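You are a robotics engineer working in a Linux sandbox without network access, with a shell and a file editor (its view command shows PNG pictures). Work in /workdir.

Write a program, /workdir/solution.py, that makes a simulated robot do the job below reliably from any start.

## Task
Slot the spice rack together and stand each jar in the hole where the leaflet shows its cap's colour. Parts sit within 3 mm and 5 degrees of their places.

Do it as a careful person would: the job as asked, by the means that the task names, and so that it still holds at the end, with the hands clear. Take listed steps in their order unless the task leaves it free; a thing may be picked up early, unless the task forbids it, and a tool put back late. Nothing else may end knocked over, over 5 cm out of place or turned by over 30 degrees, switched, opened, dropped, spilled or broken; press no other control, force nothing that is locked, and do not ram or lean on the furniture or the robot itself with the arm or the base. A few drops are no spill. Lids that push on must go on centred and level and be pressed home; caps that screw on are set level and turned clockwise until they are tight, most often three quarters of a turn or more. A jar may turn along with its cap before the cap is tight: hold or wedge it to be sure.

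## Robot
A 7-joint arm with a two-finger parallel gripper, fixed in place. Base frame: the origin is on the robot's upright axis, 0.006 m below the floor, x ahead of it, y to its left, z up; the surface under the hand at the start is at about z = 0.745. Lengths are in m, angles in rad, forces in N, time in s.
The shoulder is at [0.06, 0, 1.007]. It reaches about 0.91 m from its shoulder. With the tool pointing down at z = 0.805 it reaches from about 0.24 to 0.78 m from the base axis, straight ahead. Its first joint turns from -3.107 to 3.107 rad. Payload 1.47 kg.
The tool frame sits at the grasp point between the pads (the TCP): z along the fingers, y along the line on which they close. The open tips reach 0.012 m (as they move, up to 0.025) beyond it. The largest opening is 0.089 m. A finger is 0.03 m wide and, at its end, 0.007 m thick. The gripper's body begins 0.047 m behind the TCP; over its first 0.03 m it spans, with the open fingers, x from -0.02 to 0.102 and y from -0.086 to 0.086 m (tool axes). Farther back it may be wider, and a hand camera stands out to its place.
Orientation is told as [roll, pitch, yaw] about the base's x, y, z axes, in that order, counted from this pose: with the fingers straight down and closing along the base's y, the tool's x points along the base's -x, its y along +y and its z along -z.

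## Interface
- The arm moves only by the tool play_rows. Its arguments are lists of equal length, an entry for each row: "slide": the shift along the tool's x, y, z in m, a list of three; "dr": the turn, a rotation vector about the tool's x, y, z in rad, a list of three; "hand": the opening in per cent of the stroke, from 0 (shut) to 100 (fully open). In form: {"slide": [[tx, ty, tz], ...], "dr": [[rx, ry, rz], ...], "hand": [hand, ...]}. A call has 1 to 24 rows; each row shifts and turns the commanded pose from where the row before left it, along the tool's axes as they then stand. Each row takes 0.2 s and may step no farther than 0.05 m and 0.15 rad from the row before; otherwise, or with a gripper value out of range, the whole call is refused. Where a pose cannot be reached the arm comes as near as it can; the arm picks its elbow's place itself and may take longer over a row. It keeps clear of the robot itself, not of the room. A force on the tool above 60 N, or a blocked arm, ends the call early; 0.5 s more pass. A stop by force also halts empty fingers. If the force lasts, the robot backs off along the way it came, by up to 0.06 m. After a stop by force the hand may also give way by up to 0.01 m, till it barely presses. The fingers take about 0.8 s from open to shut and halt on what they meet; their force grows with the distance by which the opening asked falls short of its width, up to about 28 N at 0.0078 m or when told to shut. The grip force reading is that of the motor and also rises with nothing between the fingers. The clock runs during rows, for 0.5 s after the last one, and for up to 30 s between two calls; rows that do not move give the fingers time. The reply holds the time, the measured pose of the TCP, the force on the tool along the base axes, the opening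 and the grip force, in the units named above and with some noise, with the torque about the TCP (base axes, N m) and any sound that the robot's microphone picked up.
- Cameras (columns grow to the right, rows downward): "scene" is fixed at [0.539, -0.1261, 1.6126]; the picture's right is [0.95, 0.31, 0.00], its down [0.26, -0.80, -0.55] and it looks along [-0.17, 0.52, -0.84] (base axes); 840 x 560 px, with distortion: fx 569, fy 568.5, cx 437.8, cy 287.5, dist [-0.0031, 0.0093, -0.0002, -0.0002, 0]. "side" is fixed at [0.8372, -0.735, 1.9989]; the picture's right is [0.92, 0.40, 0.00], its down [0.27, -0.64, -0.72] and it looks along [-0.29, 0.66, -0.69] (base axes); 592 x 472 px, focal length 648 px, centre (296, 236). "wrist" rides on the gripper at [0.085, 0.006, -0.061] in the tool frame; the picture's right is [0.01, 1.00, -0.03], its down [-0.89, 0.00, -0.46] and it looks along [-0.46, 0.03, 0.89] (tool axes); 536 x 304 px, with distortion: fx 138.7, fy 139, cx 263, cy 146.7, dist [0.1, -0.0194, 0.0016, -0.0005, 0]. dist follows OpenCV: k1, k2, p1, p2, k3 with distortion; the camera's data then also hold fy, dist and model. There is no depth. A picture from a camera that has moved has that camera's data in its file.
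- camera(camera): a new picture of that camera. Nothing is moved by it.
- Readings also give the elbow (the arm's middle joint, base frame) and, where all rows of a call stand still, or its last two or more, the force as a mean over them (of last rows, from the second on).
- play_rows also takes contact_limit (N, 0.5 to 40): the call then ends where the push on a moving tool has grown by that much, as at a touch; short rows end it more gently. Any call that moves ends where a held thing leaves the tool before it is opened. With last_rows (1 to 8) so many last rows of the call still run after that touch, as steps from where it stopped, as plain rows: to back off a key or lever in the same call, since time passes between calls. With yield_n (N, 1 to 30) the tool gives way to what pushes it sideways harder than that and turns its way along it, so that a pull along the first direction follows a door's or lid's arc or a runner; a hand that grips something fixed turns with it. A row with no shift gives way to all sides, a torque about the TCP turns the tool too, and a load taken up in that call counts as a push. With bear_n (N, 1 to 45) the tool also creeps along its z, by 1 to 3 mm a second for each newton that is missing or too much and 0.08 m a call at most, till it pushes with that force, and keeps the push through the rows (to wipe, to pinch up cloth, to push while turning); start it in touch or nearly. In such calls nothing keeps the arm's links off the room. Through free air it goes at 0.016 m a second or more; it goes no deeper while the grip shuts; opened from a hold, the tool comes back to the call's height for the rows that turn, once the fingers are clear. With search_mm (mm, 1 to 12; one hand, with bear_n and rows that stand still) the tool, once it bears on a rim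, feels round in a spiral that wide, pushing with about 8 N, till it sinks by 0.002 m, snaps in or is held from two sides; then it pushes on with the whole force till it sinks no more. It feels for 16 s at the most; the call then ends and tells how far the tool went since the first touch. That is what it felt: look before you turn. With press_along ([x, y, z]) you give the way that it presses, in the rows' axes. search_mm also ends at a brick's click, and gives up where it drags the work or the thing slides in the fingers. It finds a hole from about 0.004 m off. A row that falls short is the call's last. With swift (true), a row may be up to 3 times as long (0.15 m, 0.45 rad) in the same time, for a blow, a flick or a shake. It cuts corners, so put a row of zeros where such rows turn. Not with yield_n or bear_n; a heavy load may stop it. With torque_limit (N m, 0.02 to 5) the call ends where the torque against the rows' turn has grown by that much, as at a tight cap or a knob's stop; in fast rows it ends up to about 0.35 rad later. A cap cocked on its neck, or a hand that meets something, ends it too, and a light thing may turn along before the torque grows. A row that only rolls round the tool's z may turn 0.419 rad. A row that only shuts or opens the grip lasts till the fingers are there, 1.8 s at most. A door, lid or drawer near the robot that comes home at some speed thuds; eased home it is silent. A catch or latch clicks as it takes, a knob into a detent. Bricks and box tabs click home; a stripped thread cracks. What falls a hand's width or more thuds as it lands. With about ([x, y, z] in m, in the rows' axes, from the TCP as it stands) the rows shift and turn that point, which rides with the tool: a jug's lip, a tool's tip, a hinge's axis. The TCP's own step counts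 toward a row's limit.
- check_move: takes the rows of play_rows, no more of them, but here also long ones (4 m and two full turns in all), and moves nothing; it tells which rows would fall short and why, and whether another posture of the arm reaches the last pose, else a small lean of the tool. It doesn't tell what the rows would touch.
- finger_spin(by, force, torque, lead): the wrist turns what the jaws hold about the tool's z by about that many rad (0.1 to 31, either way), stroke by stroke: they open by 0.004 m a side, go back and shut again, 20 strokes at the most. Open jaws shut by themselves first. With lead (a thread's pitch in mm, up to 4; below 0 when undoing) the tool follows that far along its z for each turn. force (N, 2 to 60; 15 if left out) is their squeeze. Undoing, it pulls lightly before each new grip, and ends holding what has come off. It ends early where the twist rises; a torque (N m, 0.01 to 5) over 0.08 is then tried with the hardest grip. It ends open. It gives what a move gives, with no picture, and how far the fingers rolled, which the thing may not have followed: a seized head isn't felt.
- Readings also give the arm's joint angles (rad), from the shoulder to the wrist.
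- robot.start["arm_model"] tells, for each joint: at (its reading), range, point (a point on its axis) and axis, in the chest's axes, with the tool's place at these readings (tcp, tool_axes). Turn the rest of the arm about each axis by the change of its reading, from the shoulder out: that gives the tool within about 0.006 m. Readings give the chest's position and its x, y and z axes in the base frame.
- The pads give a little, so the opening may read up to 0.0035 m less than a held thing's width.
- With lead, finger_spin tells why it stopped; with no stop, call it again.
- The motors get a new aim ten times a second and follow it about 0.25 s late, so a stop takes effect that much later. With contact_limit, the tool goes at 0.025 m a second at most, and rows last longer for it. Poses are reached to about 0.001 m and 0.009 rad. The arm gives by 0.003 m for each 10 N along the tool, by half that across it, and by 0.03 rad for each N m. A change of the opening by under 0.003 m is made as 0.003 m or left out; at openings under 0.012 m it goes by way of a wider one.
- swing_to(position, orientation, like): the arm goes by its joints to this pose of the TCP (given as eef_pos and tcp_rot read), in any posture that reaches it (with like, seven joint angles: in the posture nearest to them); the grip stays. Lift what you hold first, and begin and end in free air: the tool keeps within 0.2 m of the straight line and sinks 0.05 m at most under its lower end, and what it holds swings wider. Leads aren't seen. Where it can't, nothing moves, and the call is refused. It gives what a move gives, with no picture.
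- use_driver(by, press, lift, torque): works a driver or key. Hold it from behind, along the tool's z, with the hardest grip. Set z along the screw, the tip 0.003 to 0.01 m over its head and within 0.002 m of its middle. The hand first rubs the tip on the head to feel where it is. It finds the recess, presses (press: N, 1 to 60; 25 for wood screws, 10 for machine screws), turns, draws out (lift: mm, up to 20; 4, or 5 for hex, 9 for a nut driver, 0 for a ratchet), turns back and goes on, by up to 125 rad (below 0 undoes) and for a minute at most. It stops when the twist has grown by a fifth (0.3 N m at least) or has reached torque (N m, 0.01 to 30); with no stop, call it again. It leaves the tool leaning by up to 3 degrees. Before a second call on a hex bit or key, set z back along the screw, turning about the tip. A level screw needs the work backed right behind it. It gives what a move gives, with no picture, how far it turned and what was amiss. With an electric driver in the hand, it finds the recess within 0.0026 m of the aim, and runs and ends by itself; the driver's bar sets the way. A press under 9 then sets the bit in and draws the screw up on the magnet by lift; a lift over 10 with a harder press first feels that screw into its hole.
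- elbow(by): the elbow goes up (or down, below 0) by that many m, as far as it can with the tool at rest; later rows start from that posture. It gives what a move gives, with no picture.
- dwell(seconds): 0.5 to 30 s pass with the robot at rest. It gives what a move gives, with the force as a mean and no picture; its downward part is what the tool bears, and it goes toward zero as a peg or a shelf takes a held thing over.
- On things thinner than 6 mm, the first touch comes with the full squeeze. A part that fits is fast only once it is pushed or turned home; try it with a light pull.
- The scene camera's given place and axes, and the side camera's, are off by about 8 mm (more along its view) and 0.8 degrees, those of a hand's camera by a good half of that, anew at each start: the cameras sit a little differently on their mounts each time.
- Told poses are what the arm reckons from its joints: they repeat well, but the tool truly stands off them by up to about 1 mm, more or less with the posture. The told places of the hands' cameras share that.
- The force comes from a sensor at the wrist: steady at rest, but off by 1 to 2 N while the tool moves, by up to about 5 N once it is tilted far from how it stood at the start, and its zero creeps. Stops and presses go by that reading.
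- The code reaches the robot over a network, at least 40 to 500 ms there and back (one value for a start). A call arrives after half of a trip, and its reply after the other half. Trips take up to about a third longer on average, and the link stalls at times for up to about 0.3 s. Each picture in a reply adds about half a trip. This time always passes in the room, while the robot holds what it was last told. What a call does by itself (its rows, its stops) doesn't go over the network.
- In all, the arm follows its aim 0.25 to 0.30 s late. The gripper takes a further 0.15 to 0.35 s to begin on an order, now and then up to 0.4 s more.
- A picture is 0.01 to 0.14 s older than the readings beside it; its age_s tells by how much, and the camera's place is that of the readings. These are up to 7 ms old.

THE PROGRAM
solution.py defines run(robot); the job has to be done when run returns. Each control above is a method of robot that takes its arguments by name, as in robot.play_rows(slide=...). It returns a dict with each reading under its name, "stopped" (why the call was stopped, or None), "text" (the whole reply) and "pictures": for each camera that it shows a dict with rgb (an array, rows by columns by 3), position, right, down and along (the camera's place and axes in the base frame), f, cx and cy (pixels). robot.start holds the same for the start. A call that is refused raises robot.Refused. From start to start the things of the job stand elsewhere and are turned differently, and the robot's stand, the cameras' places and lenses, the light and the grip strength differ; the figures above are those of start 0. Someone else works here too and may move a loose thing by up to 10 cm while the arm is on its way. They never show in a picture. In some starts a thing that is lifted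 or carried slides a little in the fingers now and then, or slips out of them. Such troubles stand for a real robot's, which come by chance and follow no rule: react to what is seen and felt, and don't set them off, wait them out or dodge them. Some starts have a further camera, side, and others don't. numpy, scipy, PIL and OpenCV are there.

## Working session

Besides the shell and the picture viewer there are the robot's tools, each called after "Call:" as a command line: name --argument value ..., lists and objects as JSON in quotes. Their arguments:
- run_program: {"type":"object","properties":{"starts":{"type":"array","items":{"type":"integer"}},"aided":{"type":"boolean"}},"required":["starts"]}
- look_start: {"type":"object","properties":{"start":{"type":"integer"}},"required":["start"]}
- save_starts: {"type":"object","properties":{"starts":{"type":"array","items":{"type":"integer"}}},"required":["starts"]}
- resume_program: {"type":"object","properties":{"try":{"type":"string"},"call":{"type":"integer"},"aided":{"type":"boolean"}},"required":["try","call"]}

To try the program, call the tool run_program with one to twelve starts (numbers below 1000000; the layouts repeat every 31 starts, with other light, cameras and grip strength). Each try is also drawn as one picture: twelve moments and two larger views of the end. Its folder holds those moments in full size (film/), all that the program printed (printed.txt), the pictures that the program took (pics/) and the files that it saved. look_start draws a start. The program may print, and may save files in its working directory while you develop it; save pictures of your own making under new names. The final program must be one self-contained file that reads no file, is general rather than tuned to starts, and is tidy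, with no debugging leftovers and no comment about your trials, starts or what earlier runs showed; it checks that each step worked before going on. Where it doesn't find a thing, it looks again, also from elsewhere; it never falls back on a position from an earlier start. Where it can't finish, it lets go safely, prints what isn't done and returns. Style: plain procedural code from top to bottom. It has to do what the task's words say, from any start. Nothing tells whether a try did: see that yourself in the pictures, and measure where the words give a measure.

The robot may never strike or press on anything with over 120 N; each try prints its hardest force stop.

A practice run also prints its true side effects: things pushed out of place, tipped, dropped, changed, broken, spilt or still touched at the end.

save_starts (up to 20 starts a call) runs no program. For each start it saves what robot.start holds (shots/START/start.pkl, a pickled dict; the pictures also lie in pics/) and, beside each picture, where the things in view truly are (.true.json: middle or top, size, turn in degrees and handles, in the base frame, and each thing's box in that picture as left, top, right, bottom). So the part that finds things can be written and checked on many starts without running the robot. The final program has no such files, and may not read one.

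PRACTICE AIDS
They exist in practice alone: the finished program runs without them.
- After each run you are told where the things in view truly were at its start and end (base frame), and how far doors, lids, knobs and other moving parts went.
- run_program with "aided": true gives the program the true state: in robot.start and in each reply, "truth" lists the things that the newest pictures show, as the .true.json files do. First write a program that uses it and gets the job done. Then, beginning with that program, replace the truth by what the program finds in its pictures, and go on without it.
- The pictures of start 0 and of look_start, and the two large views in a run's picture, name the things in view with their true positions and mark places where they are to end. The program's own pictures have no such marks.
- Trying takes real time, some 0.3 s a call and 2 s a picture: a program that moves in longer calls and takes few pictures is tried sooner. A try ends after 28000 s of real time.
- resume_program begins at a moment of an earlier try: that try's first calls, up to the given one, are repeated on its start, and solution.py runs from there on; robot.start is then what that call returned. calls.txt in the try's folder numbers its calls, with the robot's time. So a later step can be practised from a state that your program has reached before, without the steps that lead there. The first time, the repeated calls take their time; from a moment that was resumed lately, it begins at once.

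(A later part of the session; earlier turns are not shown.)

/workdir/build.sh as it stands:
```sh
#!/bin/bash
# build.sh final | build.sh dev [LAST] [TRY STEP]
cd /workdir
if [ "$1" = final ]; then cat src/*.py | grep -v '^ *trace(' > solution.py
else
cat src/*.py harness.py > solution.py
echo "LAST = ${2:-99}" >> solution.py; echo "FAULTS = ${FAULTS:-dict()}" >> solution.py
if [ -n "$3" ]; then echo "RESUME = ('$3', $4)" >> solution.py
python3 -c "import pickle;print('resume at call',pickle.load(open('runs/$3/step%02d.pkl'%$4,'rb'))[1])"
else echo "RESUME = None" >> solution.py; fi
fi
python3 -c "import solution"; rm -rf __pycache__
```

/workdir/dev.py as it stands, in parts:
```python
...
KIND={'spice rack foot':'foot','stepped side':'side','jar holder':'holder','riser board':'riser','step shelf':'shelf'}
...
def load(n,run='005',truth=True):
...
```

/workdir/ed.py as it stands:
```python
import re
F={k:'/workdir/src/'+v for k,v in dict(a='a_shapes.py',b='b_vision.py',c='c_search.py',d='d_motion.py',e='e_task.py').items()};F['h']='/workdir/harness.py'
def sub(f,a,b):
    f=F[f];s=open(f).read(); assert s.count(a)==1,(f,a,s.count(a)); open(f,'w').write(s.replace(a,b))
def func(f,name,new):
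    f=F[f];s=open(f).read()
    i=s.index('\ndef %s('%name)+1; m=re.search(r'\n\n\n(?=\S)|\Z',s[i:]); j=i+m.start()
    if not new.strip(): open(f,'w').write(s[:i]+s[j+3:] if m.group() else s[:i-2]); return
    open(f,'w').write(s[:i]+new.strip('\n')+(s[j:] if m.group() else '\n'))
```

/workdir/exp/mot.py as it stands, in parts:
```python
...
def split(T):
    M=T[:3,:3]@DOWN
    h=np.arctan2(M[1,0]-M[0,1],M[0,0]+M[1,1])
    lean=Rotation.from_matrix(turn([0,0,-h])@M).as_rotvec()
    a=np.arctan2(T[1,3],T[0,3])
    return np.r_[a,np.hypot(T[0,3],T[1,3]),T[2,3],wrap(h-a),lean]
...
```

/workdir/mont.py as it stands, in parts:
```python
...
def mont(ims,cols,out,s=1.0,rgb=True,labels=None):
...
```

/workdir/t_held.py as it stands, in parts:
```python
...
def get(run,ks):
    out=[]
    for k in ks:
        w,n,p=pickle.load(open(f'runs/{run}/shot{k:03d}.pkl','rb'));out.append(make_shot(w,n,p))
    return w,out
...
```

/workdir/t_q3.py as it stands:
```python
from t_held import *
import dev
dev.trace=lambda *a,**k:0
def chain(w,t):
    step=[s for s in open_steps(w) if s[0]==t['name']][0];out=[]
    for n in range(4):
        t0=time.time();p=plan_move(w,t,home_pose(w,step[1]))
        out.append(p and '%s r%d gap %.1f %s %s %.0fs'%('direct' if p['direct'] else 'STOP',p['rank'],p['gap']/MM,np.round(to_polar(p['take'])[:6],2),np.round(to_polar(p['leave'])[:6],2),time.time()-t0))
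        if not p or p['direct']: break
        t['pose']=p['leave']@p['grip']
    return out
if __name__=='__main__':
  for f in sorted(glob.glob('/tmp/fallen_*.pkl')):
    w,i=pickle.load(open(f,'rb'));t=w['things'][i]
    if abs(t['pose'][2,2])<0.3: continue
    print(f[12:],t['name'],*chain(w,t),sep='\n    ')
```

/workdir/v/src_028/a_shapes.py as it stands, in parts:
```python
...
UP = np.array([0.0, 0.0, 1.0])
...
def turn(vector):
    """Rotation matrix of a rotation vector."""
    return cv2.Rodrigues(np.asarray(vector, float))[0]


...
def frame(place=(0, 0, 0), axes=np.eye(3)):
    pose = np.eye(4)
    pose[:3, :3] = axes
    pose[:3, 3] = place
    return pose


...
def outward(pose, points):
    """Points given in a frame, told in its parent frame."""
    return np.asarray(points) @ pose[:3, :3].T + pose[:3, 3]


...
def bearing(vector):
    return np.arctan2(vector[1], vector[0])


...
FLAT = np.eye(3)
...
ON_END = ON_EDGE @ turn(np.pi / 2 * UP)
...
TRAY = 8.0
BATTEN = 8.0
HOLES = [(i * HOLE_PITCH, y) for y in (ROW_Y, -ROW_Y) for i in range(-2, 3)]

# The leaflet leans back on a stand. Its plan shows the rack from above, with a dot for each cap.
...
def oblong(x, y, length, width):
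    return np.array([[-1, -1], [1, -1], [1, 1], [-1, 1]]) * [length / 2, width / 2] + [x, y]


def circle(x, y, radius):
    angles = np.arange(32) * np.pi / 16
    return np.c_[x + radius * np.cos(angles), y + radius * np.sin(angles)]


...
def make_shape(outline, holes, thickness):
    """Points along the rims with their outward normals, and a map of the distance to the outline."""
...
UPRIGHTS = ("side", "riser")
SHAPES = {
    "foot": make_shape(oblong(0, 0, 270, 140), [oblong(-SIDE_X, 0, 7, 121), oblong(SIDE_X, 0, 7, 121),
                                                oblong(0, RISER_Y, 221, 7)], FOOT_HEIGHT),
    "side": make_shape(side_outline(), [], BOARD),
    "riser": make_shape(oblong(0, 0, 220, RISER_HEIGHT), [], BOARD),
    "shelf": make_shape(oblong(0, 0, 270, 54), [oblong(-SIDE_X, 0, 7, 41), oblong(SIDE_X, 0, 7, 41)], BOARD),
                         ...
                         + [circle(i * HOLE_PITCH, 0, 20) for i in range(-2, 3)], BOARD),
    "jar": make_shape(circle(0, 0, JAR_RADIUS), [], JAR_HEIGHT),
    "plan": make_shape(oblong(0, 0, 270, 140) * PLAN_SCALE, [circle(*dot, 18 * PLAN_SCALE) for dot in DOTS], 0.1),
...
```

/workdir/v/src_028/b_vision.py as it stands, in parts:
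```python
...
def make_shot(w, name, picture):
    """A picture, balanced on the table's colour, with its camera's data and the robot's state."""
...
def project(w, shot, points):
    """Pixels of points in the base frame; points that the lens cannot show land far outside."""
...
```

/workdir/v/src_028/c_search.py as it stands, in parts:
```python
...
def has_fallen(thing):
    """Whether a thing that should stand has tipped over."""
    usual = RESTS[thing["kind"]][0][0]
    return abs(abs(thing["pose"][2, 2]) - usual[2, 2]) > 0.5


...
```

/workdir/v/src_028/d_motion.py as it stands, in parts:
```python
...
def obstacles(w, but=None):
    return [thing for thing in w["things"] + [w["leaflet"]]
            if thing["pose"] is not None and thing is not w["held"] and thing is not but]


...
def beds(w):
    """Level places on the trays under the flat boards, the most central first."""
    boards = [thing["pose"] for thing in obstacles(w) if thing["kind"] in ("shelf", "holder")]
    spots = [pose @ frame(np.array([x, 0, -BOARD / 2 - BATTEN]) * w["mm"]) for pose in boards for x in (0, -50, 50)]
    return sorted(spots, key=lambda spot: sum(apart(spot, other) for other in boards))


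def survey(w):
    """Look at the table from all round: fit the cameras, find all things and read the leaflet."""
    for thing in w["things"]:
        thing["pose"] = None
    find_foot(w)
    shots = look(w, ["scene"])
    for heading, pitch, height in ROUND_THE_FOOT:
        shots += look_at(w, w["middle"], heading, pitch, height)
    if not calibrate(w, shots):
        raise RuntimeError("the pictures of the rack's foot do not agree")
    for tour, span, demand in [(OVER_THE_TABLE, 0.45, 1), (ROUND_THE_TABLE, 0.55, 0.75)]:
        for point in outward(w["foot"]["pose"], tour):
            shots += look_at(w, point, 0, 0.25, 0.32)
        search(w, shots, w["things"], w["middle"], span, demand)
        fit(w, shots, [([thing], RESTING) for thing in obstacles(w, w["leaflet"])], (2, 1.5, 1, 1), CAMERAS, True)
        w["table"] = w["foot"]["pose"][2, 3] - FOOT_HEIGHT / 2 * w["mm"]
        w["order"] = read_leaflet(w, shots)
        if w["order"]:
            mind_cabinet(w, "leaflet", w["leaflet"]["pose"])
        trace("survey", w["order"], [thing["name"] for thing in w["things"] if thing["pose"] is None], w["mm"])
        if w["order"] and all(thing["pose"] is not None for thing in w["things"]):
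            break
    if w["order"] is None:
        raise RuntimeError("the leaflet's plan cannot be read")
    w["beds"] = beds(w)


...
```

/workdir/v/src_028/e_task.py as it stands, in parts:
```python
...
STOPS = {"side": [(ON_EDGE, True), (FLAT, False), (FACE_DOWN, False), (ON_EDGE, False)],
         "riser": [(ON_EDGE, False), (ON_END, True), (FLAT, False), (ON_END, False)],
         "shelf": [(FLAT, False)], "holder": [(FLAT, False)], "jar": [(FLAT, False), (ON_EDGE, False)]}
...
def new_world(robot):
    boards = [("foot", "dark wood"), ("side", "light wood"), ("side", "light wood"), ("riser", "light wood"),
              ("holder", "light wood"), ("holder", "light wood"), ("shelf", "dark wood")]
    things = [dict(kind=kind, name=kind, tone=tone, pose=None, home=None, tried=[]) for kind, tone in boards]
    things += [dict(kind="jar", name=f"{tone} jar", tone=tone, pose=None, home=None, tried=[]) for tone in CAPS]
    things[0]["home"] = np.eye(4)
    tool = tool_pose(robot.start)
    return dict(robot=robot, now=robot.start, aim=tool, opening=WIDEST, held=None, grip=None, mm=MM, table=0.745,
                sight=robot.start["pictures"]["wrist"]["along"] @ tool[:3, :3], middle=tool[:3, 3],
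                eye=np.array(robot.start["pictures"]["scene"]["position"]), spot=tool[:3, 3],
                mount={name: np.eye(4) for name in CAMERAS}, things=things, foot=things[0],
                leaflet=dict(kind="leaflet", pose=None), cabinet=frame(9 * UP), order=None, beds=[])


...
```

```bash
cd /workdir && cat t_held.py | head -40; cat t_view.py | head -30; cat mont.py; ls runs/028_start36 | grep shot | tr '\n' ' ' | sed 's/shot//g; s/.pkl//g'
```

```text
from dev import *
import os
def shots_of(run):
    return sorted(int(f.split('shot')[-1][:-4]) for f in glob.glob(f'runs/{run}/shot*.pkl'))
def get(run,ks):
    out=[]
    for k in ks:
        w,n,p=pickle.load(open(f'runs/{run}/shot{k:03d}.pkl','rb'));out.append(make_shot(w,n,p))
    return w,out
def truth_of(w,t):
    c=[true_pose(u)[1] for u in w['truth'] if true_pose(u)[0]==t['kind'] and 'leaflet' not in u['name'] and (t['kind']!='jar' or NAMES.get(u['name'].split()[0])==t['tone'])]
    return min(c,key=lambda p:apart(p,t['pose'])) if c else None
if __name__=='__main__':
  import dev
  dev.trace=lambda *a:0
  for run in sys.argv[1:]:
    ks=shots_of(run)
    for k in ks:
        w,n,p=pickle.load(open(f'runs/{run}/shot{k:03d}.pkl','rb'))
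        if n!='wrist' or w['held'] is None: continue
        w,S=get(run,[k,k+1]);L=w['held'];T=truth_of(w,L)
        if T is None: continue
        R=tool_pose(w['now'])[:3,:3]
        p0=L['pose'].copy()
        ok=measure_grip(w,S)
        print(run,k,L['name'].ljust(11),ok,'prior-true',np.round((p0-T)[:3,3]@R/MM,1),'meas-true',np.round((L['pose']-T)[:3,3]@R/MM,1),'rot',np.round(rotvec(L['pose']@inverse(p0))@R/DEG,1))
exec(open('dev.py').read())
ims=[];L=[]
for n in [1,2,3,6,7,9,10,11,13]:
    w,shots,T=load(n)
    ims.append(np.clip(shots[-1]['image']*170,0,255).astype(np.uint8));L.append(str(n))
mont(ims,3,'v/a.png',0.75,labels=L)
w,shots,T=load(6)
mont([np.clip(s['image']*170,0,255).astype(np.uint8) for s in shots[:12]],3,'v/b.png',1.0)
import cv2,numpy as np
def mont(ims,cols,out,s=1.0,rgb=True,labels=None):
    ims=[cv2.resize(np.ascontiguousarray(i),None,fx=s,fy=s,interpolation=cv2.INTER_CUBIC if s>=1 else cv2.INTER_AREA) for i in ims]
    h=max(i.shape[0] for i in ims);w=max(i.shape[1] for i in ims)
    rows=(len(ims)+cols-1)//cols
    M=np.zeros((rows*h,cols*w,3),np.uint8)
    for k,i in enumerate(ims):
        if i.ndim==2:i=np.dstack([i]*3)
        i=np.ascontiguousarray(np.clip(i,0,255).astype(np.uint8))
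        cv2.putText(i,str(k if labels is None else labels[k]),(3,14),0,0.5,(255,255,0),1)
        M[k//cols*h:k//cols*h+i.shape[0],k%cols*w:k%cols*w+i.shape[1]]=i
    cv2.imwrite(out,M[:,:,::-1] if rgb else M)
000 003 004 008 011 014 017 020 023 025 027 030 032 034 036 040 041 043 044 049 051 052 061 063 064 068 069 071 072 077 079 080 089 091 092 094 095 097 098 107 109 111 113 115 117 118 125 127 129 131 133 135 136 143 145 147 149 151 158 160 162 164 166 169 170 176 178 180 182 184 187 188 195 197 198 200 203 
```

```bash
cd /workdir && cat > show.py <<'E'
"""show.py RUN:K[:name] ... : crops round a thing, with its believed outline"""
from t_held import *
ims=[];L=[]
for a in sys.argv[1:]:
    run,k,*nm=a.split(':');k=int(k)
    w,n,p=pickle.load(open(f'runs/{run}/shot{k:03d}.pkl','rb'));s=make_shot(w,n,p)
    im=np.ascontiguousarray(p['rgb']).astype(np.uint8)
    ts=[t for t in w['things'] if t['name']==(nm or ['riser'])[0] and t['pose'] is not None]
    c=project(w,s,(ts[0]['pose'][:3,3] if ts else w['spot'])[None])[0]
    R=130 if n=='wrist' else 110
    x=int(np.clip(c[0],R,im.shape[1]-R));y=int(np.clip(c[1],R*0.75,im.shape[0]-R*0.75))
    x0,y0=x-R,y-int(R*0.75);f=520/(2*R)
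    im=cv2.resize(im[y0:y0+int(1.5*R),x0:x0+2*R],None,fx=f,fy=f,interpolation=cv2.INTER_CUBIC)
    for t in ts:
        sh=SHAPES[t['kind']];P=outward(t['pose'],np.c_[sh['rim'],np.full(len(sh['rim']),sh['half'][2]*np.sign(t['pose'][2,2]+1e-9))][::2]*w['mm'])
        for q in project(w,s,P): cv2.circle(im,(int((q[0]-x0+.5)*f),int((q[1]-y0+.5)*f)),1,(255,0,255),-1)
        T=[u for u in w['truth'] or [] if KIND.get(u['name'])==t['kind']]
        print(a,n,np.round(t['pose'][:3,3],4),'normal',np.round(t['pose'][:3,2],2),'table',round(w['table'],4),[(u['centre'],u['tilt']) for u in T])
    ims.append(im);L.append(a[4:])
mont(ims,3,'v/a.png',labels=L)
E
for r in 38 40 39; do ls runs/028_start$r | grep shot | tr '\n' ' ' | sed 's/shot//g; s/.pkl//g' | cut -c130-420; echo; done; python3 show.py 028_start36:117 028_start36:118 028_start36:135 028_start36:169 028_start36:187 028_start36:188
```

```text
81 083 084 089 091 092 101 103 104 106 107 109 110 119 122 125 127 129 131 132 139 141 143 145 147 151 152 159 161 163 165 167 173 175 177 179 181 183 184 188 190 192 194 196 200 201 206 208 210 212 214 216 217 221 223 224 226 229 

76 078 081 082 084 085 089 092 093 103 105 106 108 109 111 112 121 123 125 127 129 135 137 139 141 143 146 147 155 157 159 161 163 165 166 173 175 177 179 181 183 184 191 193 195 197 199 205 207 209 211 213 216 217 222 223 229 230 238 239 252 253 256 257 263 265 266 286 288 289 

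86 088 089 098 100 101 103 104 106 107 116 118 121 123 125 131 133 136 138 140 143 144 153 154 161 162 166 168 170 173 176 183 186 188 190 193 200 203 205 208 211 218 221 223 225 228 235 237 239 241 244 251 254 256 258 260 267 270 273 275 277 284 287 290 292 295 302 305 307 309 311 313 315 

028_start36:117 wrist [ 0.465 -0.039  0.76 ] normal [ 0.04 -0.14  0.99] table 0.7395 [([0.467, -0.039, 0.762], 82)]
028_start36:118 scene [ 0.465 -0.039  0.76 ] normal [ 0.04 -0.14  0.99] table 0.7395 [([0.467, -0.039, 0.762], 82)]
028_start36:135 wrist [ 0.468 -0.043  0.76 ] normal [ 0.04 -0.14  0.99] table 0.7395 [([0.47, -0.042, 0.761], 81)]
028_start36:169 wrist [ 0.5   -0.052  0.76 ] normal [ 0.04 -0.13  0.99] table 0.7395 [([0.502, -0.052, 0.761], 81)]
028_start36:187 wrist [ 0.505 -0.049  0.759] normal [ 0.04 -0.13  0.99] table 0.7395 [([0.507, -0.047, 0.762], 82)]
028_start36:188 scene [ 0.505 -0.049  0.759] normal [ 0.04 -0.13  0.99] table 0.7395 [([0.507, -0.047, 0.762], 82)]
```

View /workdir/v/a.png

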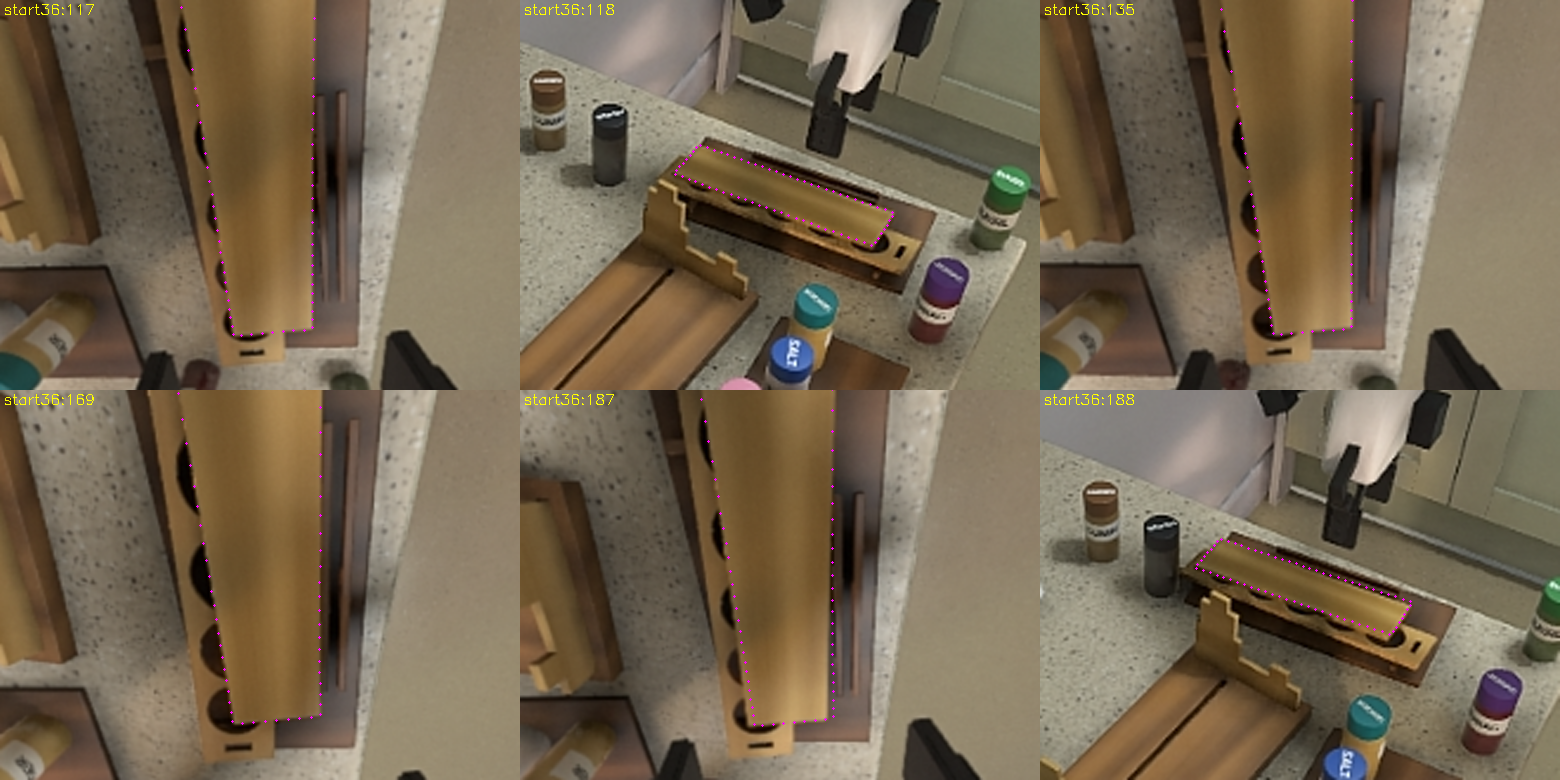

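```bash
cd /workdir && python3 show.py 028_start38:131 028_start38:132 028_start38:201 028_start40:146 028_start40:147 028_start40:217 028_start39:154 028_start39:162 028_start39:183
```

```text
028_start38:131 wrist [0.225 0.408 0.76 ] normal [-0.16 -0.24  0.96] table 0.7429 [([0.225, 0.409, 0.761], 73)]
028_start38:132 scene [0.225 0.408 0.76 ] normal [-0.16 -0.24  0.96] table 0.7429 [([0.225, 0.409, 0.761], 73)]
028_start38:201 scene [0.236 0.406 0.76 ] normal [-0.18 -0.27  0.95] table 0.7429 [([0.237, 0.406, 0.761], 71)]
028_start40:146 wrist [0.176 0.498 0.746] normal [-0.02 -0.03  1.  ] table 0.7441 [([0.177, 0.499, 0.747], 90)]
028_start40:147 scene [0.176 0.498 0.746] normal [-0.02 -0.03  1.  ] table 0.7441 [([0.177, 0.499, 0.747], 90)]
028_start40:217 scene [0.162 0.526 0.747] normal [-0.   -0.01  1.  ] table 0.7441 [([0.162, 0.527, 0.747], 90)]
028_start39:154 scene [0.41  0.523 0.909] normal [-1.   -0.08  0.  ] table 0.7361 [([0.41, 0.523, 0.908], 90)]
028_start39:162 scene [0.41  0.525 0.869] normal [-1.   -0.08  0.  ] table 0.7361 [([0.535, 0.463, 0.739], 90)]
```

View /workdir/v/a.png

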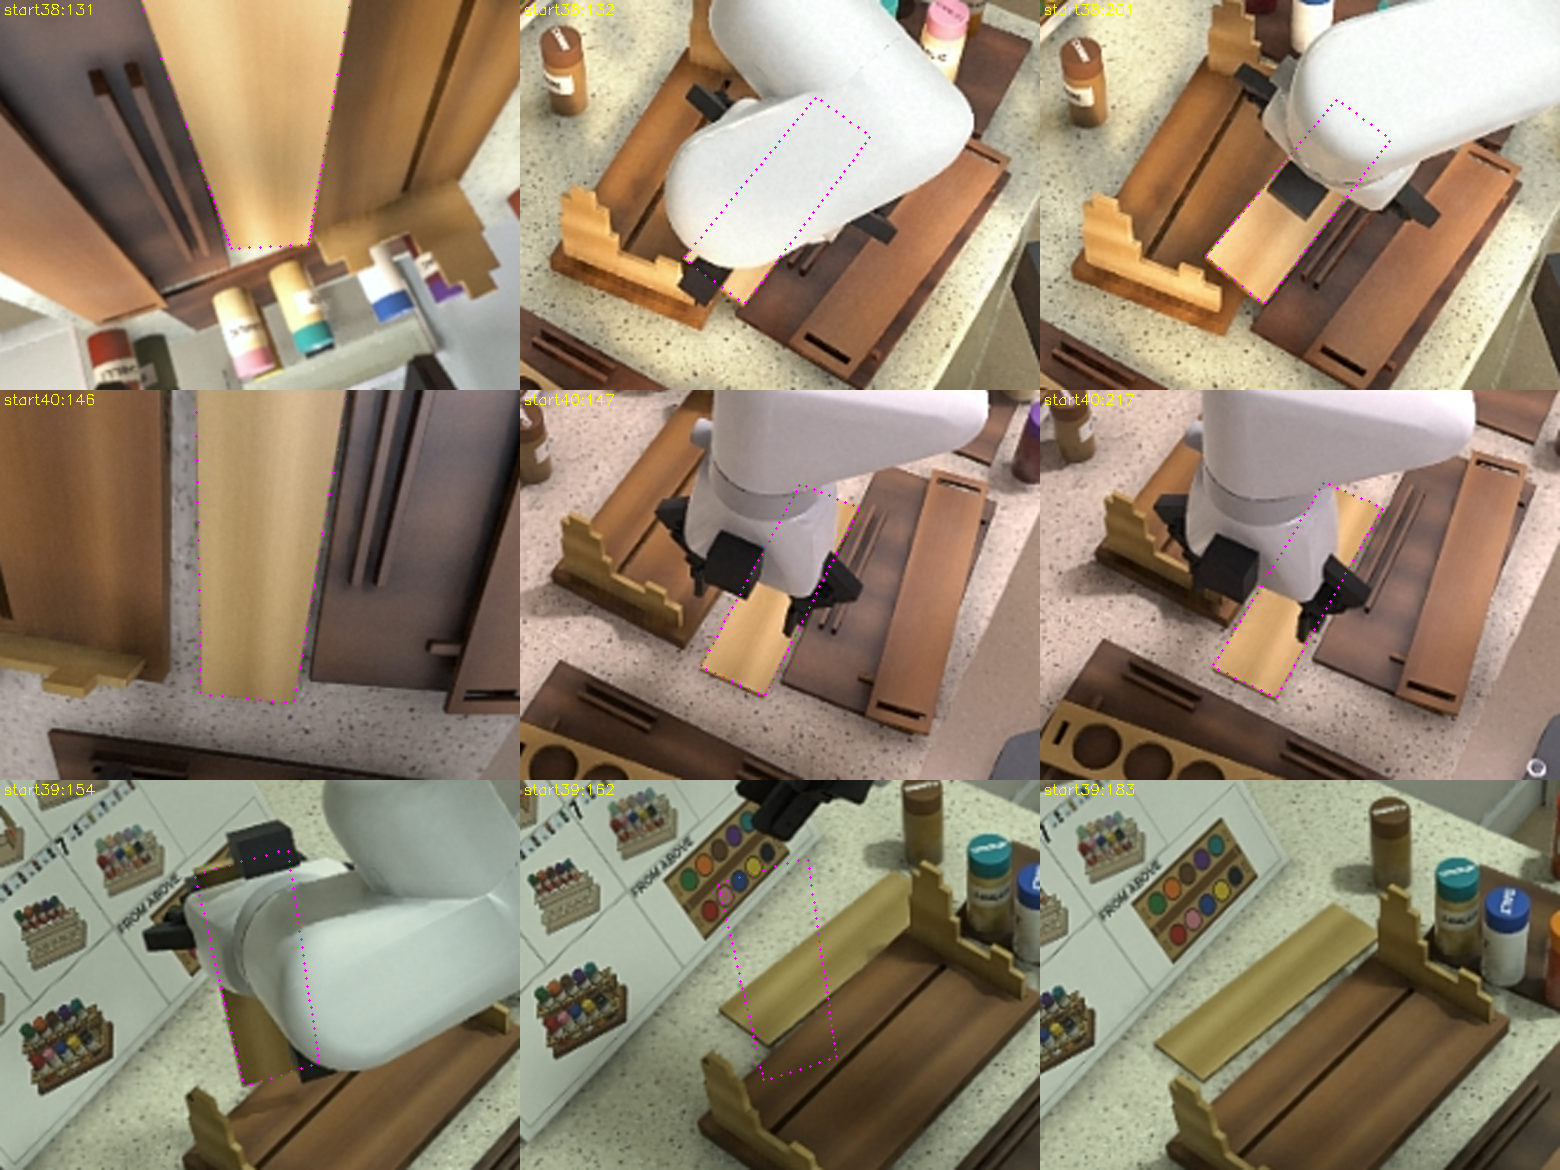

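```bash
cd /workdir && grep -n "obstacles(" src/*.py | cut -c1-150; grep -n "leaflet" src/b_vision.py
cat > /tmp/q4.py <<'E'
import sys; sys.path.insert(0,'/workdir')
from t_held import *
ims=[]
for run,k,nm in [('028_start38',131,'riser'),('028_start40',146,'riser'),('028_start40',147,'side'),('028_start36',117,'riser'),('028_start38',132,'riser'),('028_start36',94,'side')]:
    w0=pickle.load(open(f'runs/{run}/step01.pkl','rb'))[0]
    w,n,p=pickle.load(open(f'runs/{run}/shot{k:03d}.pkl','rb'));s=make_shot(w,n,p)
    im=np.ascontiguousarray(p['rgb']).astype(np.uint8)
    ts=[t for t in w0['things'] if t['name']==nm]
    ts.sort(key=lambda t:np.linalg.norm(project(w,s,t['pose'][:3,3][None])[0]-np.array(im.shape[1::-1])/2))
    t=ts[0];h=SHAPES[nm]['half'];up=np.sign(t['pose'][2,1])
    c=project(w,s,outward(t['pose'],np.array([[0,-up*h[1],0]])*w['mm']))[0]
    R=70 if n=='wrist' else 50
    x=int(np.clip(c[0],R,im.shape[1]-R));y=int(np.clip(c[1],R*0.75,im.shape[0]-R*0.75))
    x0,y0=x-R,y-int(R*0.75);f=520/(2*R)
    im=cv2.resize(im[y0:y0+int(1.5*R),x0:x0+2*R],None,fx=f,fy=f,interpolation=cv2.INTER_CUBIC)
    o=oblong(0,0,1.2*h[0],16)
    P=outward(t['pose'],np.c_[o[:,0],np.full(4,up*(10-h[1])),o[:,1]]*w['mm'])
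    cv2.polylines(im,[((project(w,s,P)-[x0,y0]+.5)*f).astype(np.int32)],True,(255,0,255),1)
    ims.append(im)
mont(ims,3,'v/a.png')
E
python3 /tmp/q4.py
```

```text
src/d_motion.py:99:def obstacles(w, but=None):
src/d_motion.py:172:    things, start, hand = obstacles(w), w["aim"], hand_points(w["now"]["gripper_width"], 0.012)
src/d_motion.py:227:                and room(w, obstacles(w), outward(tool, hand)) > 0.025):
src/d_motion.py:253:    boards = [thing["pose"] for thing in obstacles(w) if thing["kind"] in ("shelf", "holder")]
src/d_motion.py:272:        fit(w, shots, [([thing], RESTING) for thing in obstacles(w, w["leaflet"])], (2, 1.5, 1, 1), CAMERAS, True)
src/e_task.py:88:    things, hand = obstacles(w, thing), np.vstack([hand_points(width), hand_points(min(width + slack, WIDEST))])
src/e_task.py:134:    kind, spots, things = thing["kind"], w["beds"], obstacles(w, thing)
src/e_task.py:213:    things, points = obstacles(w, thing), outward(thing["pose"], surface_points(w, thing["kind"]))
```

View /workdir/v/a.png

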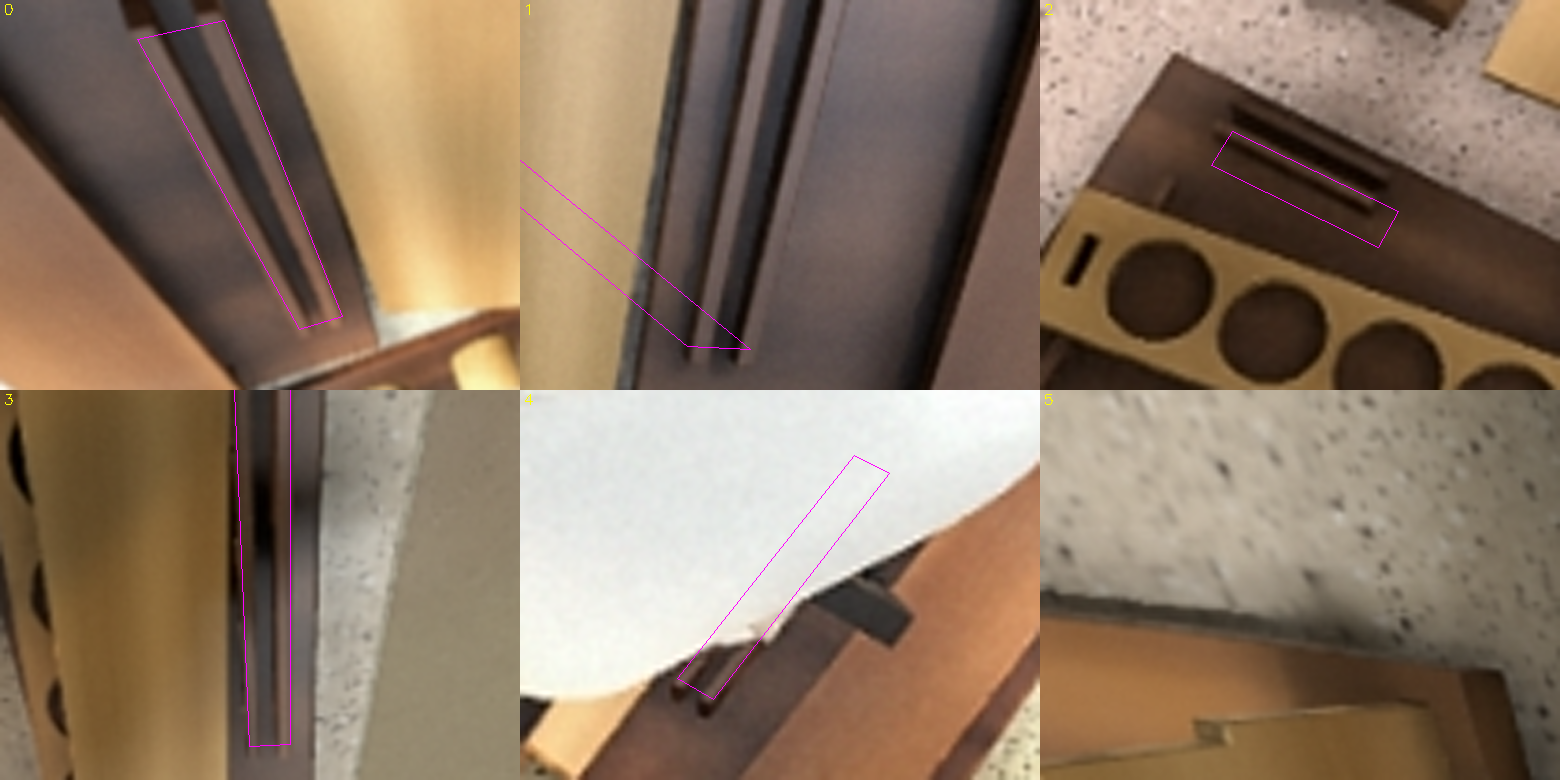

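```bash
cd /workdir && cat > /tmp/e.py <<'E'
import sys; sys.path.insert(0,'/workdir')
from ed import *
sub('a','''    "jar": make_shape(circle''','''    "side rails": make_shape(oblong(0, 0, 72, 16), [], RAILS),
    "riser rails": make_shape(oblong(0, 0, 132, 16), [], RAILS),
    "jar": make_shape(circle''')
sub('a','''BATTEN = 8.0
''','''BATTEN = 8.0
RAILS = 10.0
''')
sub('d','''w["things"] + [w["leaflet"]]
''','''w["things"] + w["rails"] + [w["leaflet"]]
''')
sub('d','''def survey(w):''','''def rails(w):
    """The pairs of rails on the trays between which the upright boards stand."""
    height = w["table"] + (TRAY + RAILS / 2) * w["mm"]
    boards = [(thing["kind"], thing["pose"]) for thing in obstacles(w) if thing["kind"] in UPRIGHTS]
    return [dict(kind=f"{kind} rails", pose=frame(np.r_[pose[:2, 3], height], turn(bearing(pose[:, 0]) * UP)))
            for kind, pose in boards]


def survey(w):''')
sub('d','''    w["beds"] = beds(w)''','''    w["beds"], w["rails"] = beds(w), rails(w)''')
sub('e','''order=None, beds=[])''','''order=None, beds=[], rails=[])''')
sub('e',''', (FLAT, False), (ON_END, False)],''',''', (FLAT, False)],''')
E
python3 /tmp/e.py && cat t_fallen.py && cat > t_q6.py <<'E'
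"""plans for fallen boards at recorded shots: RUN:K ..."""
from t_q3 import *
for a in sys.argv[1:]:
    run,k=a.split(':')
    w=pickle.load(open(f'runs/{run}/shot{int(k):03d}.pkl','rb'))[0]
    w0=pickle.load(open(f'runs/{run}/step01.pkl','rb'))[0];w0['rails']=[]
    w['rails']=rails(w0)
    t=[t for t in w['things'] if t['kind'] in UPRIGHTS and t['pose'] is not None and has_fallen(t)][0];t['tried']=[]
    print(a,t['name'],*chain(w,t),sep='\n    ')
E
python3 t_q6.py 028_start36:117 028_start36:169 028_start38:131 028_start38:201 028_start40:146 028_start40:217 028_start39:143 2>&1 | cut -c1-140
```

```text
# replays the first tour of look_round after each dropped board
from t_held import *
import dev,re
dev.trace=lambda *a,**k:0
for d in sorted(glob.glob('runs/*/trace.txt')):
    R=d.split('/')[1]
    if R<'017' or (sys.argv[1:] and not any(R.startswith(a) for a in sys.argv[1:])): continue
    for l in open(d):
        m=re.search(r'\[(\d+)\] (?:SETBACK.* the (side|riser|shelf|holder) has slipped|INJECT drop (side|riser|shelf|holder))',l)
        if not m: continue
        k=int(m[1]);name=m[2] or m[3];ks=[j for j in shots_of(R) if j>k][:5]
        if len(ks)<5: continue
        w,S=get(R,ks);t0=time.time()
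        T=[u for j in ks for u in pickle.load(open(f'runs/{R}/shot{j:03d}.pkl','rb'))[0]['truth'] or [] if KIND.get(u['name'])==name]
        follow_rack(w,S)
        for t in loose(w):
            if t['pose'] is not None:
                refit(w,S,[t],RESTING)
                if t['shown']>60 and merit(w,S,t)<0.85*PLAIN[t['kind']]: t['pose']=None
        L=[t for t in loose(w) if t['pose'] is None]
        search(w,S,L,np.r_[w['spot'][:2],w['table']],0.2,1)
        for t in L:
            if t['kind']!=name: print(R,k,'  also',t['name'],t['pose'] is not None);continue
            if t['pose'] is None: print(R,k,name,'NONE',{u['tilt'] for u in T});continue
            fit(w,S,[([t],TUMBLED)],(1,));u=min(T,key=lambda u:np.linalg.norm(u['centre']-t['pose'][:3,3]))
            print(R,k,name,'err %.1f'%(np.linalg.norm(u['centre']-t['pose'][:3,3])/MM),'tilt',u['tilt'],'merit %.2f support %.2f shown %d'%(merit(w,S,t),t['support'],t['shown']),'%.0fs'%(time.time()-t0),flush=True)
            step=[s for s in open_steps(w) if s[0]==name][0];t0=time.time();p=plan_move(w,t,home_pose(w,step[1]))
            print('    plan',p and ('direct' if p['direct'] else 'STOP',p['rank'],round(p['gap']/MM,1),np.round(to_polar(p['take'])[:6],2),np.round(to_polar(p['leave'])[:6],2)),'%.0fs'%(time.time()-t0))
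            pickle.dump((w,[i for i,x in enumerate(w['things']) if x is t][0]),open(f'/tmp/fallen_{R}_{k}.pkl','wb'))
028_start36:117
    riser
    STOP r14 gap -1.0 [-0.11  0.37  0.78  0.12  0.14  0.04] [ 0.38  0.44  0.78 -0.51 -0.    0.  ] 16s
    STOP r16 gap 2.5 [ 0.3   0.52  0.78 -0.43 -0.    0.79] [ 0.31  0.51  0.9   2.7   0.   -0.79] 3s
    direct r5 gap 11.2 [ 0.28  0.48  0.88 -1.99 -0.    1.22] [ 0.35  0.5   0.8   1.08  0.   -0.35] 0s
028_start36:169
    riser
    STOP r17 gap -0.5 [-0.11  0.48  0.78  0.16  0.13  0.04] [ 0.38  0.53  0.78 -0.52 -0.    0.  ] 18s
    STOP r16 gap 2.5 [ 0.38  0.54  0.78 -0.51 -0.    0.79] [ 0.31  0.51  0.9   2.7   0.   -0.79] 3s
    direct r5 gap 11.2 [ 0.28  0.48  0.88 -1.99 -0.    1.22] [ 0.35  0.5   0.8   1.08  0.   -0.35] 0s
028_start38:131
    riser
    None
028_start38:201
    riser
    None
028_start40:146
    riser
    STOP r26 gap 2.3 [ 1.48  0.56  0.77 -2.22  0.04  0.01] [ 1.43  0.54  0.78 -1.2  -0.    0.  ] 12s
    STOP r25 gap 8.3 [ 1.44  0.54  0.78 -1.21 -0.   -0.79] [1.26 0.61 0.95 2.64 0.   0.78] 3s
    direct r5 gap 11.2 [ 1.21  0.62  0.89 -2.03 -0.    1.22] [ 1.13  0.6   0.81  1.19  0.   -0.35] 0s
028_start40:217
    riser
    STOP r26 gap 3.4 [ 1.5   0.59  0.77 -2.28  0.01  0.01] [ 1.43  0.54  0.78 -1.2  -0.    0.  ] 12s
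    STOP r25 gap 8.3 [ 1.44  0.54  0.78 -1.21 -0.   -0.79] [1.26 0.61 0.95 2.64 0.   0.78] 3s
    direct r5 gap 11.2 [ 1.21  0.62  0.89 -2.03 -0.    1.22] [ 1.13  0.6   0.81  1.19  0.   -0.35] 0s
028_start39:143
    riser
    None
```

```bash
cd /workdir && grep -n "rails" src/*.py | cut -c1-120; FAULTS="dict(riser=1,carry=0.05,tilt=14)" ./build.sh dev 3 && tail -3 solution.py
```

```text
src/a_shapes.py:162:    "side rails": make_shape(oblong(0, 0, 72, 16), [], RAILS),
src/a_shapes.py:163:    "riser rails": make_shape(oblong(0, 0, 132, 16), [], RAILS),
src/b_vision.py:181:        seen &= points[:, 2] > w["table"] + (FOOT_HEIGHT + 3) * w["mm"]  # rails and shade hide the 
src/d_motion.py:100:    return [thing for thing in w["things"] + w["rails"] + [w["leaflet"]]
src/d_motion.py:258:def rails(w):
src/d_motion.py:259:    """The pairs of rails on the trays between which the upright boards stand."""
src/d_motion.py:262:    return [dict(kind=f"{kind} rails", pose=frame(np.r_[pose[:2, 3], height], turn(bearing(pose[:, 0
src/d_motion.py:290:    w["beds"], w["rails"] = beds(w), rails(w)
src/e_task.py:550:                leaflet=dict(kind="leaflet", pose=None), cabinet=frame(9 * UP), order=None, beds=[], r
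LAST = 3
FAULTS = dict(riser=1,carry=0.05,tilt=14)
RESUME = None
```

Call:
run_program --starts '[39,36,38,35]' --aided true

```text
start 39: the program ran to its end; ended at 477 s after 170 calls; force stops 0; side effects: none; picture: runs/029_start39/film.png
truly, at the start (base frame, m): spice rack foot middle [0.392, 0.448, 0.745], turned -56.0 degrees; stepped side middle [0.145, 0.489, 0.8], turned 129.0 degrees; jar holder middle [0.112, 0.655, 0.755], turned -135.0 degrees; stepped side middle [0.266, 0.587, 0.8], turned 129.0 degrees; jar holder middle [0.169, 0.591, 0.755], turned -134.0 degrees; riser board middle [0.307, 0.367, 0.776], turned 127.0 degrees; step shelf middle [0.246, 0.322, 0.755], turned 128.0 degrees; basil jar middle [0.397, 0.08, 0.787], turned 69.0 degrees; chilli jar middle [0.441, 0.243, 0.787], turned 15.0 degrees; cumin jar middle [0.635, 0.347, 0.78], turned 89.0 degrees; sumac jar middle [0.454, 0.127, 0.787], turned -162.0 degrees; ginger jar middle [0.531, 0.316, 0.787], turned -94.0 degrees; paprika jar middle [0.593, 0.177, 0.78], turned -71.0 degrees; garlic jar middle [0.35, 0.157, 0.787], turned -24.0 degrees; salt jar middle [0.482, 0.287, 0.787], turned 151.0 degrees; turmeric jar middle [0.488, 0.193, 0.787], turned -38.0 degrees
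truly, at the end (base frame, m): spice rack foot middle [0.398, 0.451, 0.745], turned -55.0 degrees; stepped side middle [0.47, 0.347, 0.798], turned -55.0 degrees; jar holder middle [0.112, 0.655, 0.755], turned -135.0 degrees; stepped side middle [0.326, 0.555, 0.798], turned -55.0 degrees; jar holder middle [0.169, 0.591, 0.755], turned -134.0 degrees; riser board middle [0.306, 0.403, 0.753], turned 125.0 degrees; step shelf middle [0.244, 0.319, 0.755], turned 128.0 degrees; basil jar middle [0.397, 0.08, 0.787], turned 69.0 degrees; chilli jar middle [0.441, 0.243, 0.787], turned 15.0 degrees; cumin jar middle [0.635, 0.347, 0.78], turned 89.0 degrees; sumac jar middle [0.454, 0.127, 0.787], turned -162.0 degrees; ginger jar middle [0.531, 0.316, 0.787], turned -94.0 degrees; paprika jar middle [0.593, 0.177, 0.78], turned -71.0 degrees; garlic jar middle [0.35, 0.157, 0.787], turned -24.0 degrees; salt jar middle [0.482, 0.287, 0.787], turned 151.0 degrees; turmeric jar middle [0.488, 0.193, 0.787], turned -38.0 degrees
Setback: injected drop.
Setback: there is no way to take hold of the riser.
Setback: there is no way to take hold of the riser.
Setback: there is no way to take hold of the riser.
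Setback: there is no way to take hold of the riser.
CRASH SystemError('last step')

start 36: the program ran to its end; ended at 473 s after 211 calls; force stops 0; side effects: none; picture: runs/029_start36/film.png
truly, at the start (base frame, m): spice rack foot middle [0.514, 0.203, 0.749], turned -98.0 degrees; stepped side middle [0.371, 0.418, 0.799], turned 93.0 degrees; jar holder middle [0.442, 0.481, 0.759], turned -175.0 degrees; stepped side middle [0.513, 0.424, 0.799], turned 93.0 degrees; jar holder middle [0.449, -0.015, 0.759], turned 175.0 degrees; riser board middle [0.45, -0.081, 0.778], turned 3.0 degrees; step shelf middle [0.439, 0.557, 0.759], turned 1.0 degrees; salt jar middle [0.365, 0.185, 0.789], turned 107.0 degrees; chilli jar middle [0.324, 0.24, 0.789], turned 156.0 degrees; cumin jar middle [0.716, -0.01, 0.781], turned -149.0 degrees; pepper jar middle [0.637, 0.003, 0.781], turned 47.0 degrees; ginger jar middle [0.37, 0.123, 0.789], turned -21.0 degrees; paprika jar middle [0.649, 0.256, 0.781], turned 46.0 degrees; sumac jar middle [0.286, 0.033, 0.781], turned 163.0 degrees; basil jar middle [0.275, -0.103, 0.781], turned 173.0 degrees; garlic jar middle [0.383, 0.243, 0.789], turned 45.0 degrees
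truly, at the end (base frame, m): spice rack foot middle [0.518, 0.204, 0.749], turned -97.0 degrees; stepped side middle [0.503, 0.088, 0.798], turned -97.0 degrees; jar holder middle [0.442, 0.481, 0.759], turned -175.0 degrees; stepped side middle [0.532, 0.32, 0.798], turned -97.0 degrees; jar holder middle [0.449, -0.016, 0.759], turned 175.0 degrees; riser board middle [0.533, 0.202, 0.776], turned -97.0 degrees; step shelf middle [0.439, 0.557, 0.759], turned 1.0 degrees; salt jar middle [0.365, 0.185, 0.789], turned 107.0 degrees; chilli jar middle [0.324, 0.24, 0.789], turned 156.0 degrees; cumin jar middle [0.716, -0.01, 0.781], turned -149.0 degrees; pepper jar middle [0.637, 0.003, 0.781], turned 47.0 degrees; ginger jar middle [0.37, 0.123, 0.789], turned -21.0 degrees; paprika jar middle [0.649, 0.256, 0.781], turned 46.0 degrees; sumac jar middle [0.286, 0.033, 0.781], turned 163.0 degrees; basil jar middle [0.275, -0.103, 0.781], turned 173.0 degrees; garlic jar middle [0.383, 0.243, 0.789], turned 45.0 degrees
Setback: injected drop.
Setback: the riser is not between the fingers.
Setback: the riser is not between the fingers.
CRASH SystemError('last step')

start 38: the program ran to its end; ended at 390 s after 152 calls; force stops 0; side effects: none; picture: runs/029_start38/film.png
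truly, at the start (base frame, m): spice rack foot middle [0.262, 0.476, 0.752], turned -33.0 degrees; stepped side middle [-0.011, 0.481, 0.802], turned 138.0 degrees; jar holder middle [-0.055, 0.623, 0.761], turned -131.0 degrees; stepped side middle [0.101, 0.591, 0.802], turned 141.0 degrees; jar holder middle [0.005, 0.572, 0.761], turned -134.0 degrees; riser board middle [0.203, 0.365, 0.78], turned 137.0 degrees; step shelf middle [0.16, 0.32, 0.761], turned -45.0 degrees; sumac jar middle [0.482, 0.401, 0.792], turned -114.0 degrees; chilli jar middle [0.274, 0.139, 0.784], turned -169.0 degrees; cumin jar middle [0.369, 0.576, 0.784], turned -162.0 degrees; garlic jar middle [0.345, 0.244, 0.792], turned -147.0 degrees; ginger jar middle [0.371, 0.3, 0.792], turned 155.0 degrees; paprika jar middle [0.593, 0.496, 0.784], turned -31.0 degrees; salt jar middle [0.422, 0.362, 0.792], turned 113.0 degrees; pepper jar middle [0.439, 0.256, 0.792], turned -71.0 degrees; basil jar middle [0.333, 0.113, 0.784], turned -50.0 degrees
truly, at the end (base frame, m): spice rack foot middle [0.262, 0.477, 0.752], turned -33.0 degrees; stepped side middle [0.36, 0.413, 0.8], turned -33.0 degrees; jar holder middle [-0.055, 0.623, 0.761], turned -131.0 degrees; stepped side middle [0.164, 0.542, 0.8], turned -33.0 degrees; jar holder middle [0.005, 0.572, 0.761], turned -134.0 degrees; riser board middle [0.27, 0.489, 0.779], turned 147.0 degrees; step shelf middle [0.16, 0.32, 0.761], turned -45.0 degrees; sumac jar middle [0.482, 0.401, 0.792], turned -114.0 degrees; chilli jar middle [0.274, 0.139, 0.784], turned -169.0 degrees; cumin jar middle [0.369, 0.576, 0.784], turned -162.0 degrees; garlic jar middle [0.345, 0.244, 0.792], turned -147.0 degrees; ginger jar middle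 [0.371, 0.3, 0.792], turned 155.0 degrees; paprika jar middle [0.593, 0.496, 0.784], turned -31.0 degrees; salt jar middle [0.422, 0.362, 0.792], turned 113.0 degrees; pepper jar middle [0.439, 0.256, 0.792], turned -71.0 degrees; basil jar middle [0.333, 0.113, 0.784], turned -50.0 degrees
Setback: the riser has slipped out of the fingers.
Setback: the riser has slipped out of the fingers.
CRASH SystemError('last step')

start 35: the program ran to its end; ended at 329 s after 136 calls; force stops 0; side effects: none; picture: runs/029_start35/film.png
truly, at the start (base frame, m): spice rack foot middle [0.51, 0.034, 0.742], turned -81.0 degrees; stepped side middle [0.359, 0.236, 0.793], turned 94.0 degrees; jar holder middle [0.423, 0.377, 0.752], turned -175.0 degrees; stepped side middle [0.504, 0.245, 0.793], turned 94.0 degrees; jar holder middle [0.428, 0.299, 0.752], turned -169.0 degrees; riser board middle [0.414, 0.049, 0.771], turned 98.0 degrees; step shelf middle [0.334, 0.044, 0.752], turned -88.0 degrees; garlic jar middle [0.344, -0.167, 0.782], turned -74.0 degrees; chilli jar middle [0.323, -0.278, 0.774], turned -141.0 degrees; cumin jar middle [0.447, -0.291, 0.774], turned 6.0 degrees; pepper jar middle [0.624, -0.29, 0.774], turned 119.0 degrees; ginger jar middle [0.444, -0.154, 0.782], turned -85.0 degrees; paprika jar middle [0.678, -0.031, 0.774], turned 144.0 degrees; basil jar middle [0.569, -0.171, 0.782], turned -45.0 degrees; turmeric jar middle [0.589, -0.216, 0.782], turned -108.0 degrees; sumac jar middle [0.481, -0.225, 0.782], turned -21.0 degrees
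truly, at the end (base frame, m): spice rack foot middle [0.511, 0.032, 0.742], turned -81.0 degrees; stepped side middle [0.493, 0.149, 0.791], turned -81.0 degrees; jar holder middle [0.423, 0.376, 0.752], turned -175.0 degrees; stepped side middle [0.53, -0.084, 0.791], turned -81.0 degrees; jar holder middle [0.428, 0.298, 0.752], turned -169.0 degrees; riser board middle [0.527, 0.034, 0.769], turned 99.0 degrees; step shelf middle [0.334, 0.044, 0.752], turned -88.0 degrees; garlic jar middle [0.344, -0.167, 0.782], turned -74.0 degrees; chilli jar middle [0.323, -0.278, 0.774], turned -141.0 degrees; cumin jar middle [0.447, -0.291, 0.774], turned 6.0 degrees; pepper jar middle [0.624, -0.29, 0.774], turned 119.0 degrees; ginger jar middle [0.444, -0.154, 0.782], turned -85.0 degrees; paprika jar middle [0.678, -0.031, 0.774], turned 144.0 degrees; basil jar middle [0.569, -0.171, 0.782], turned -45.0 degrees; turmeric jar middle [0.589, -0.216, 0.782], turned -108.0 degrees; sumac jar middle [0.481, -0.225, 0.782], turned -21.0 degrees
Setback: injected drop.
CRASH SystemError('last step')
```

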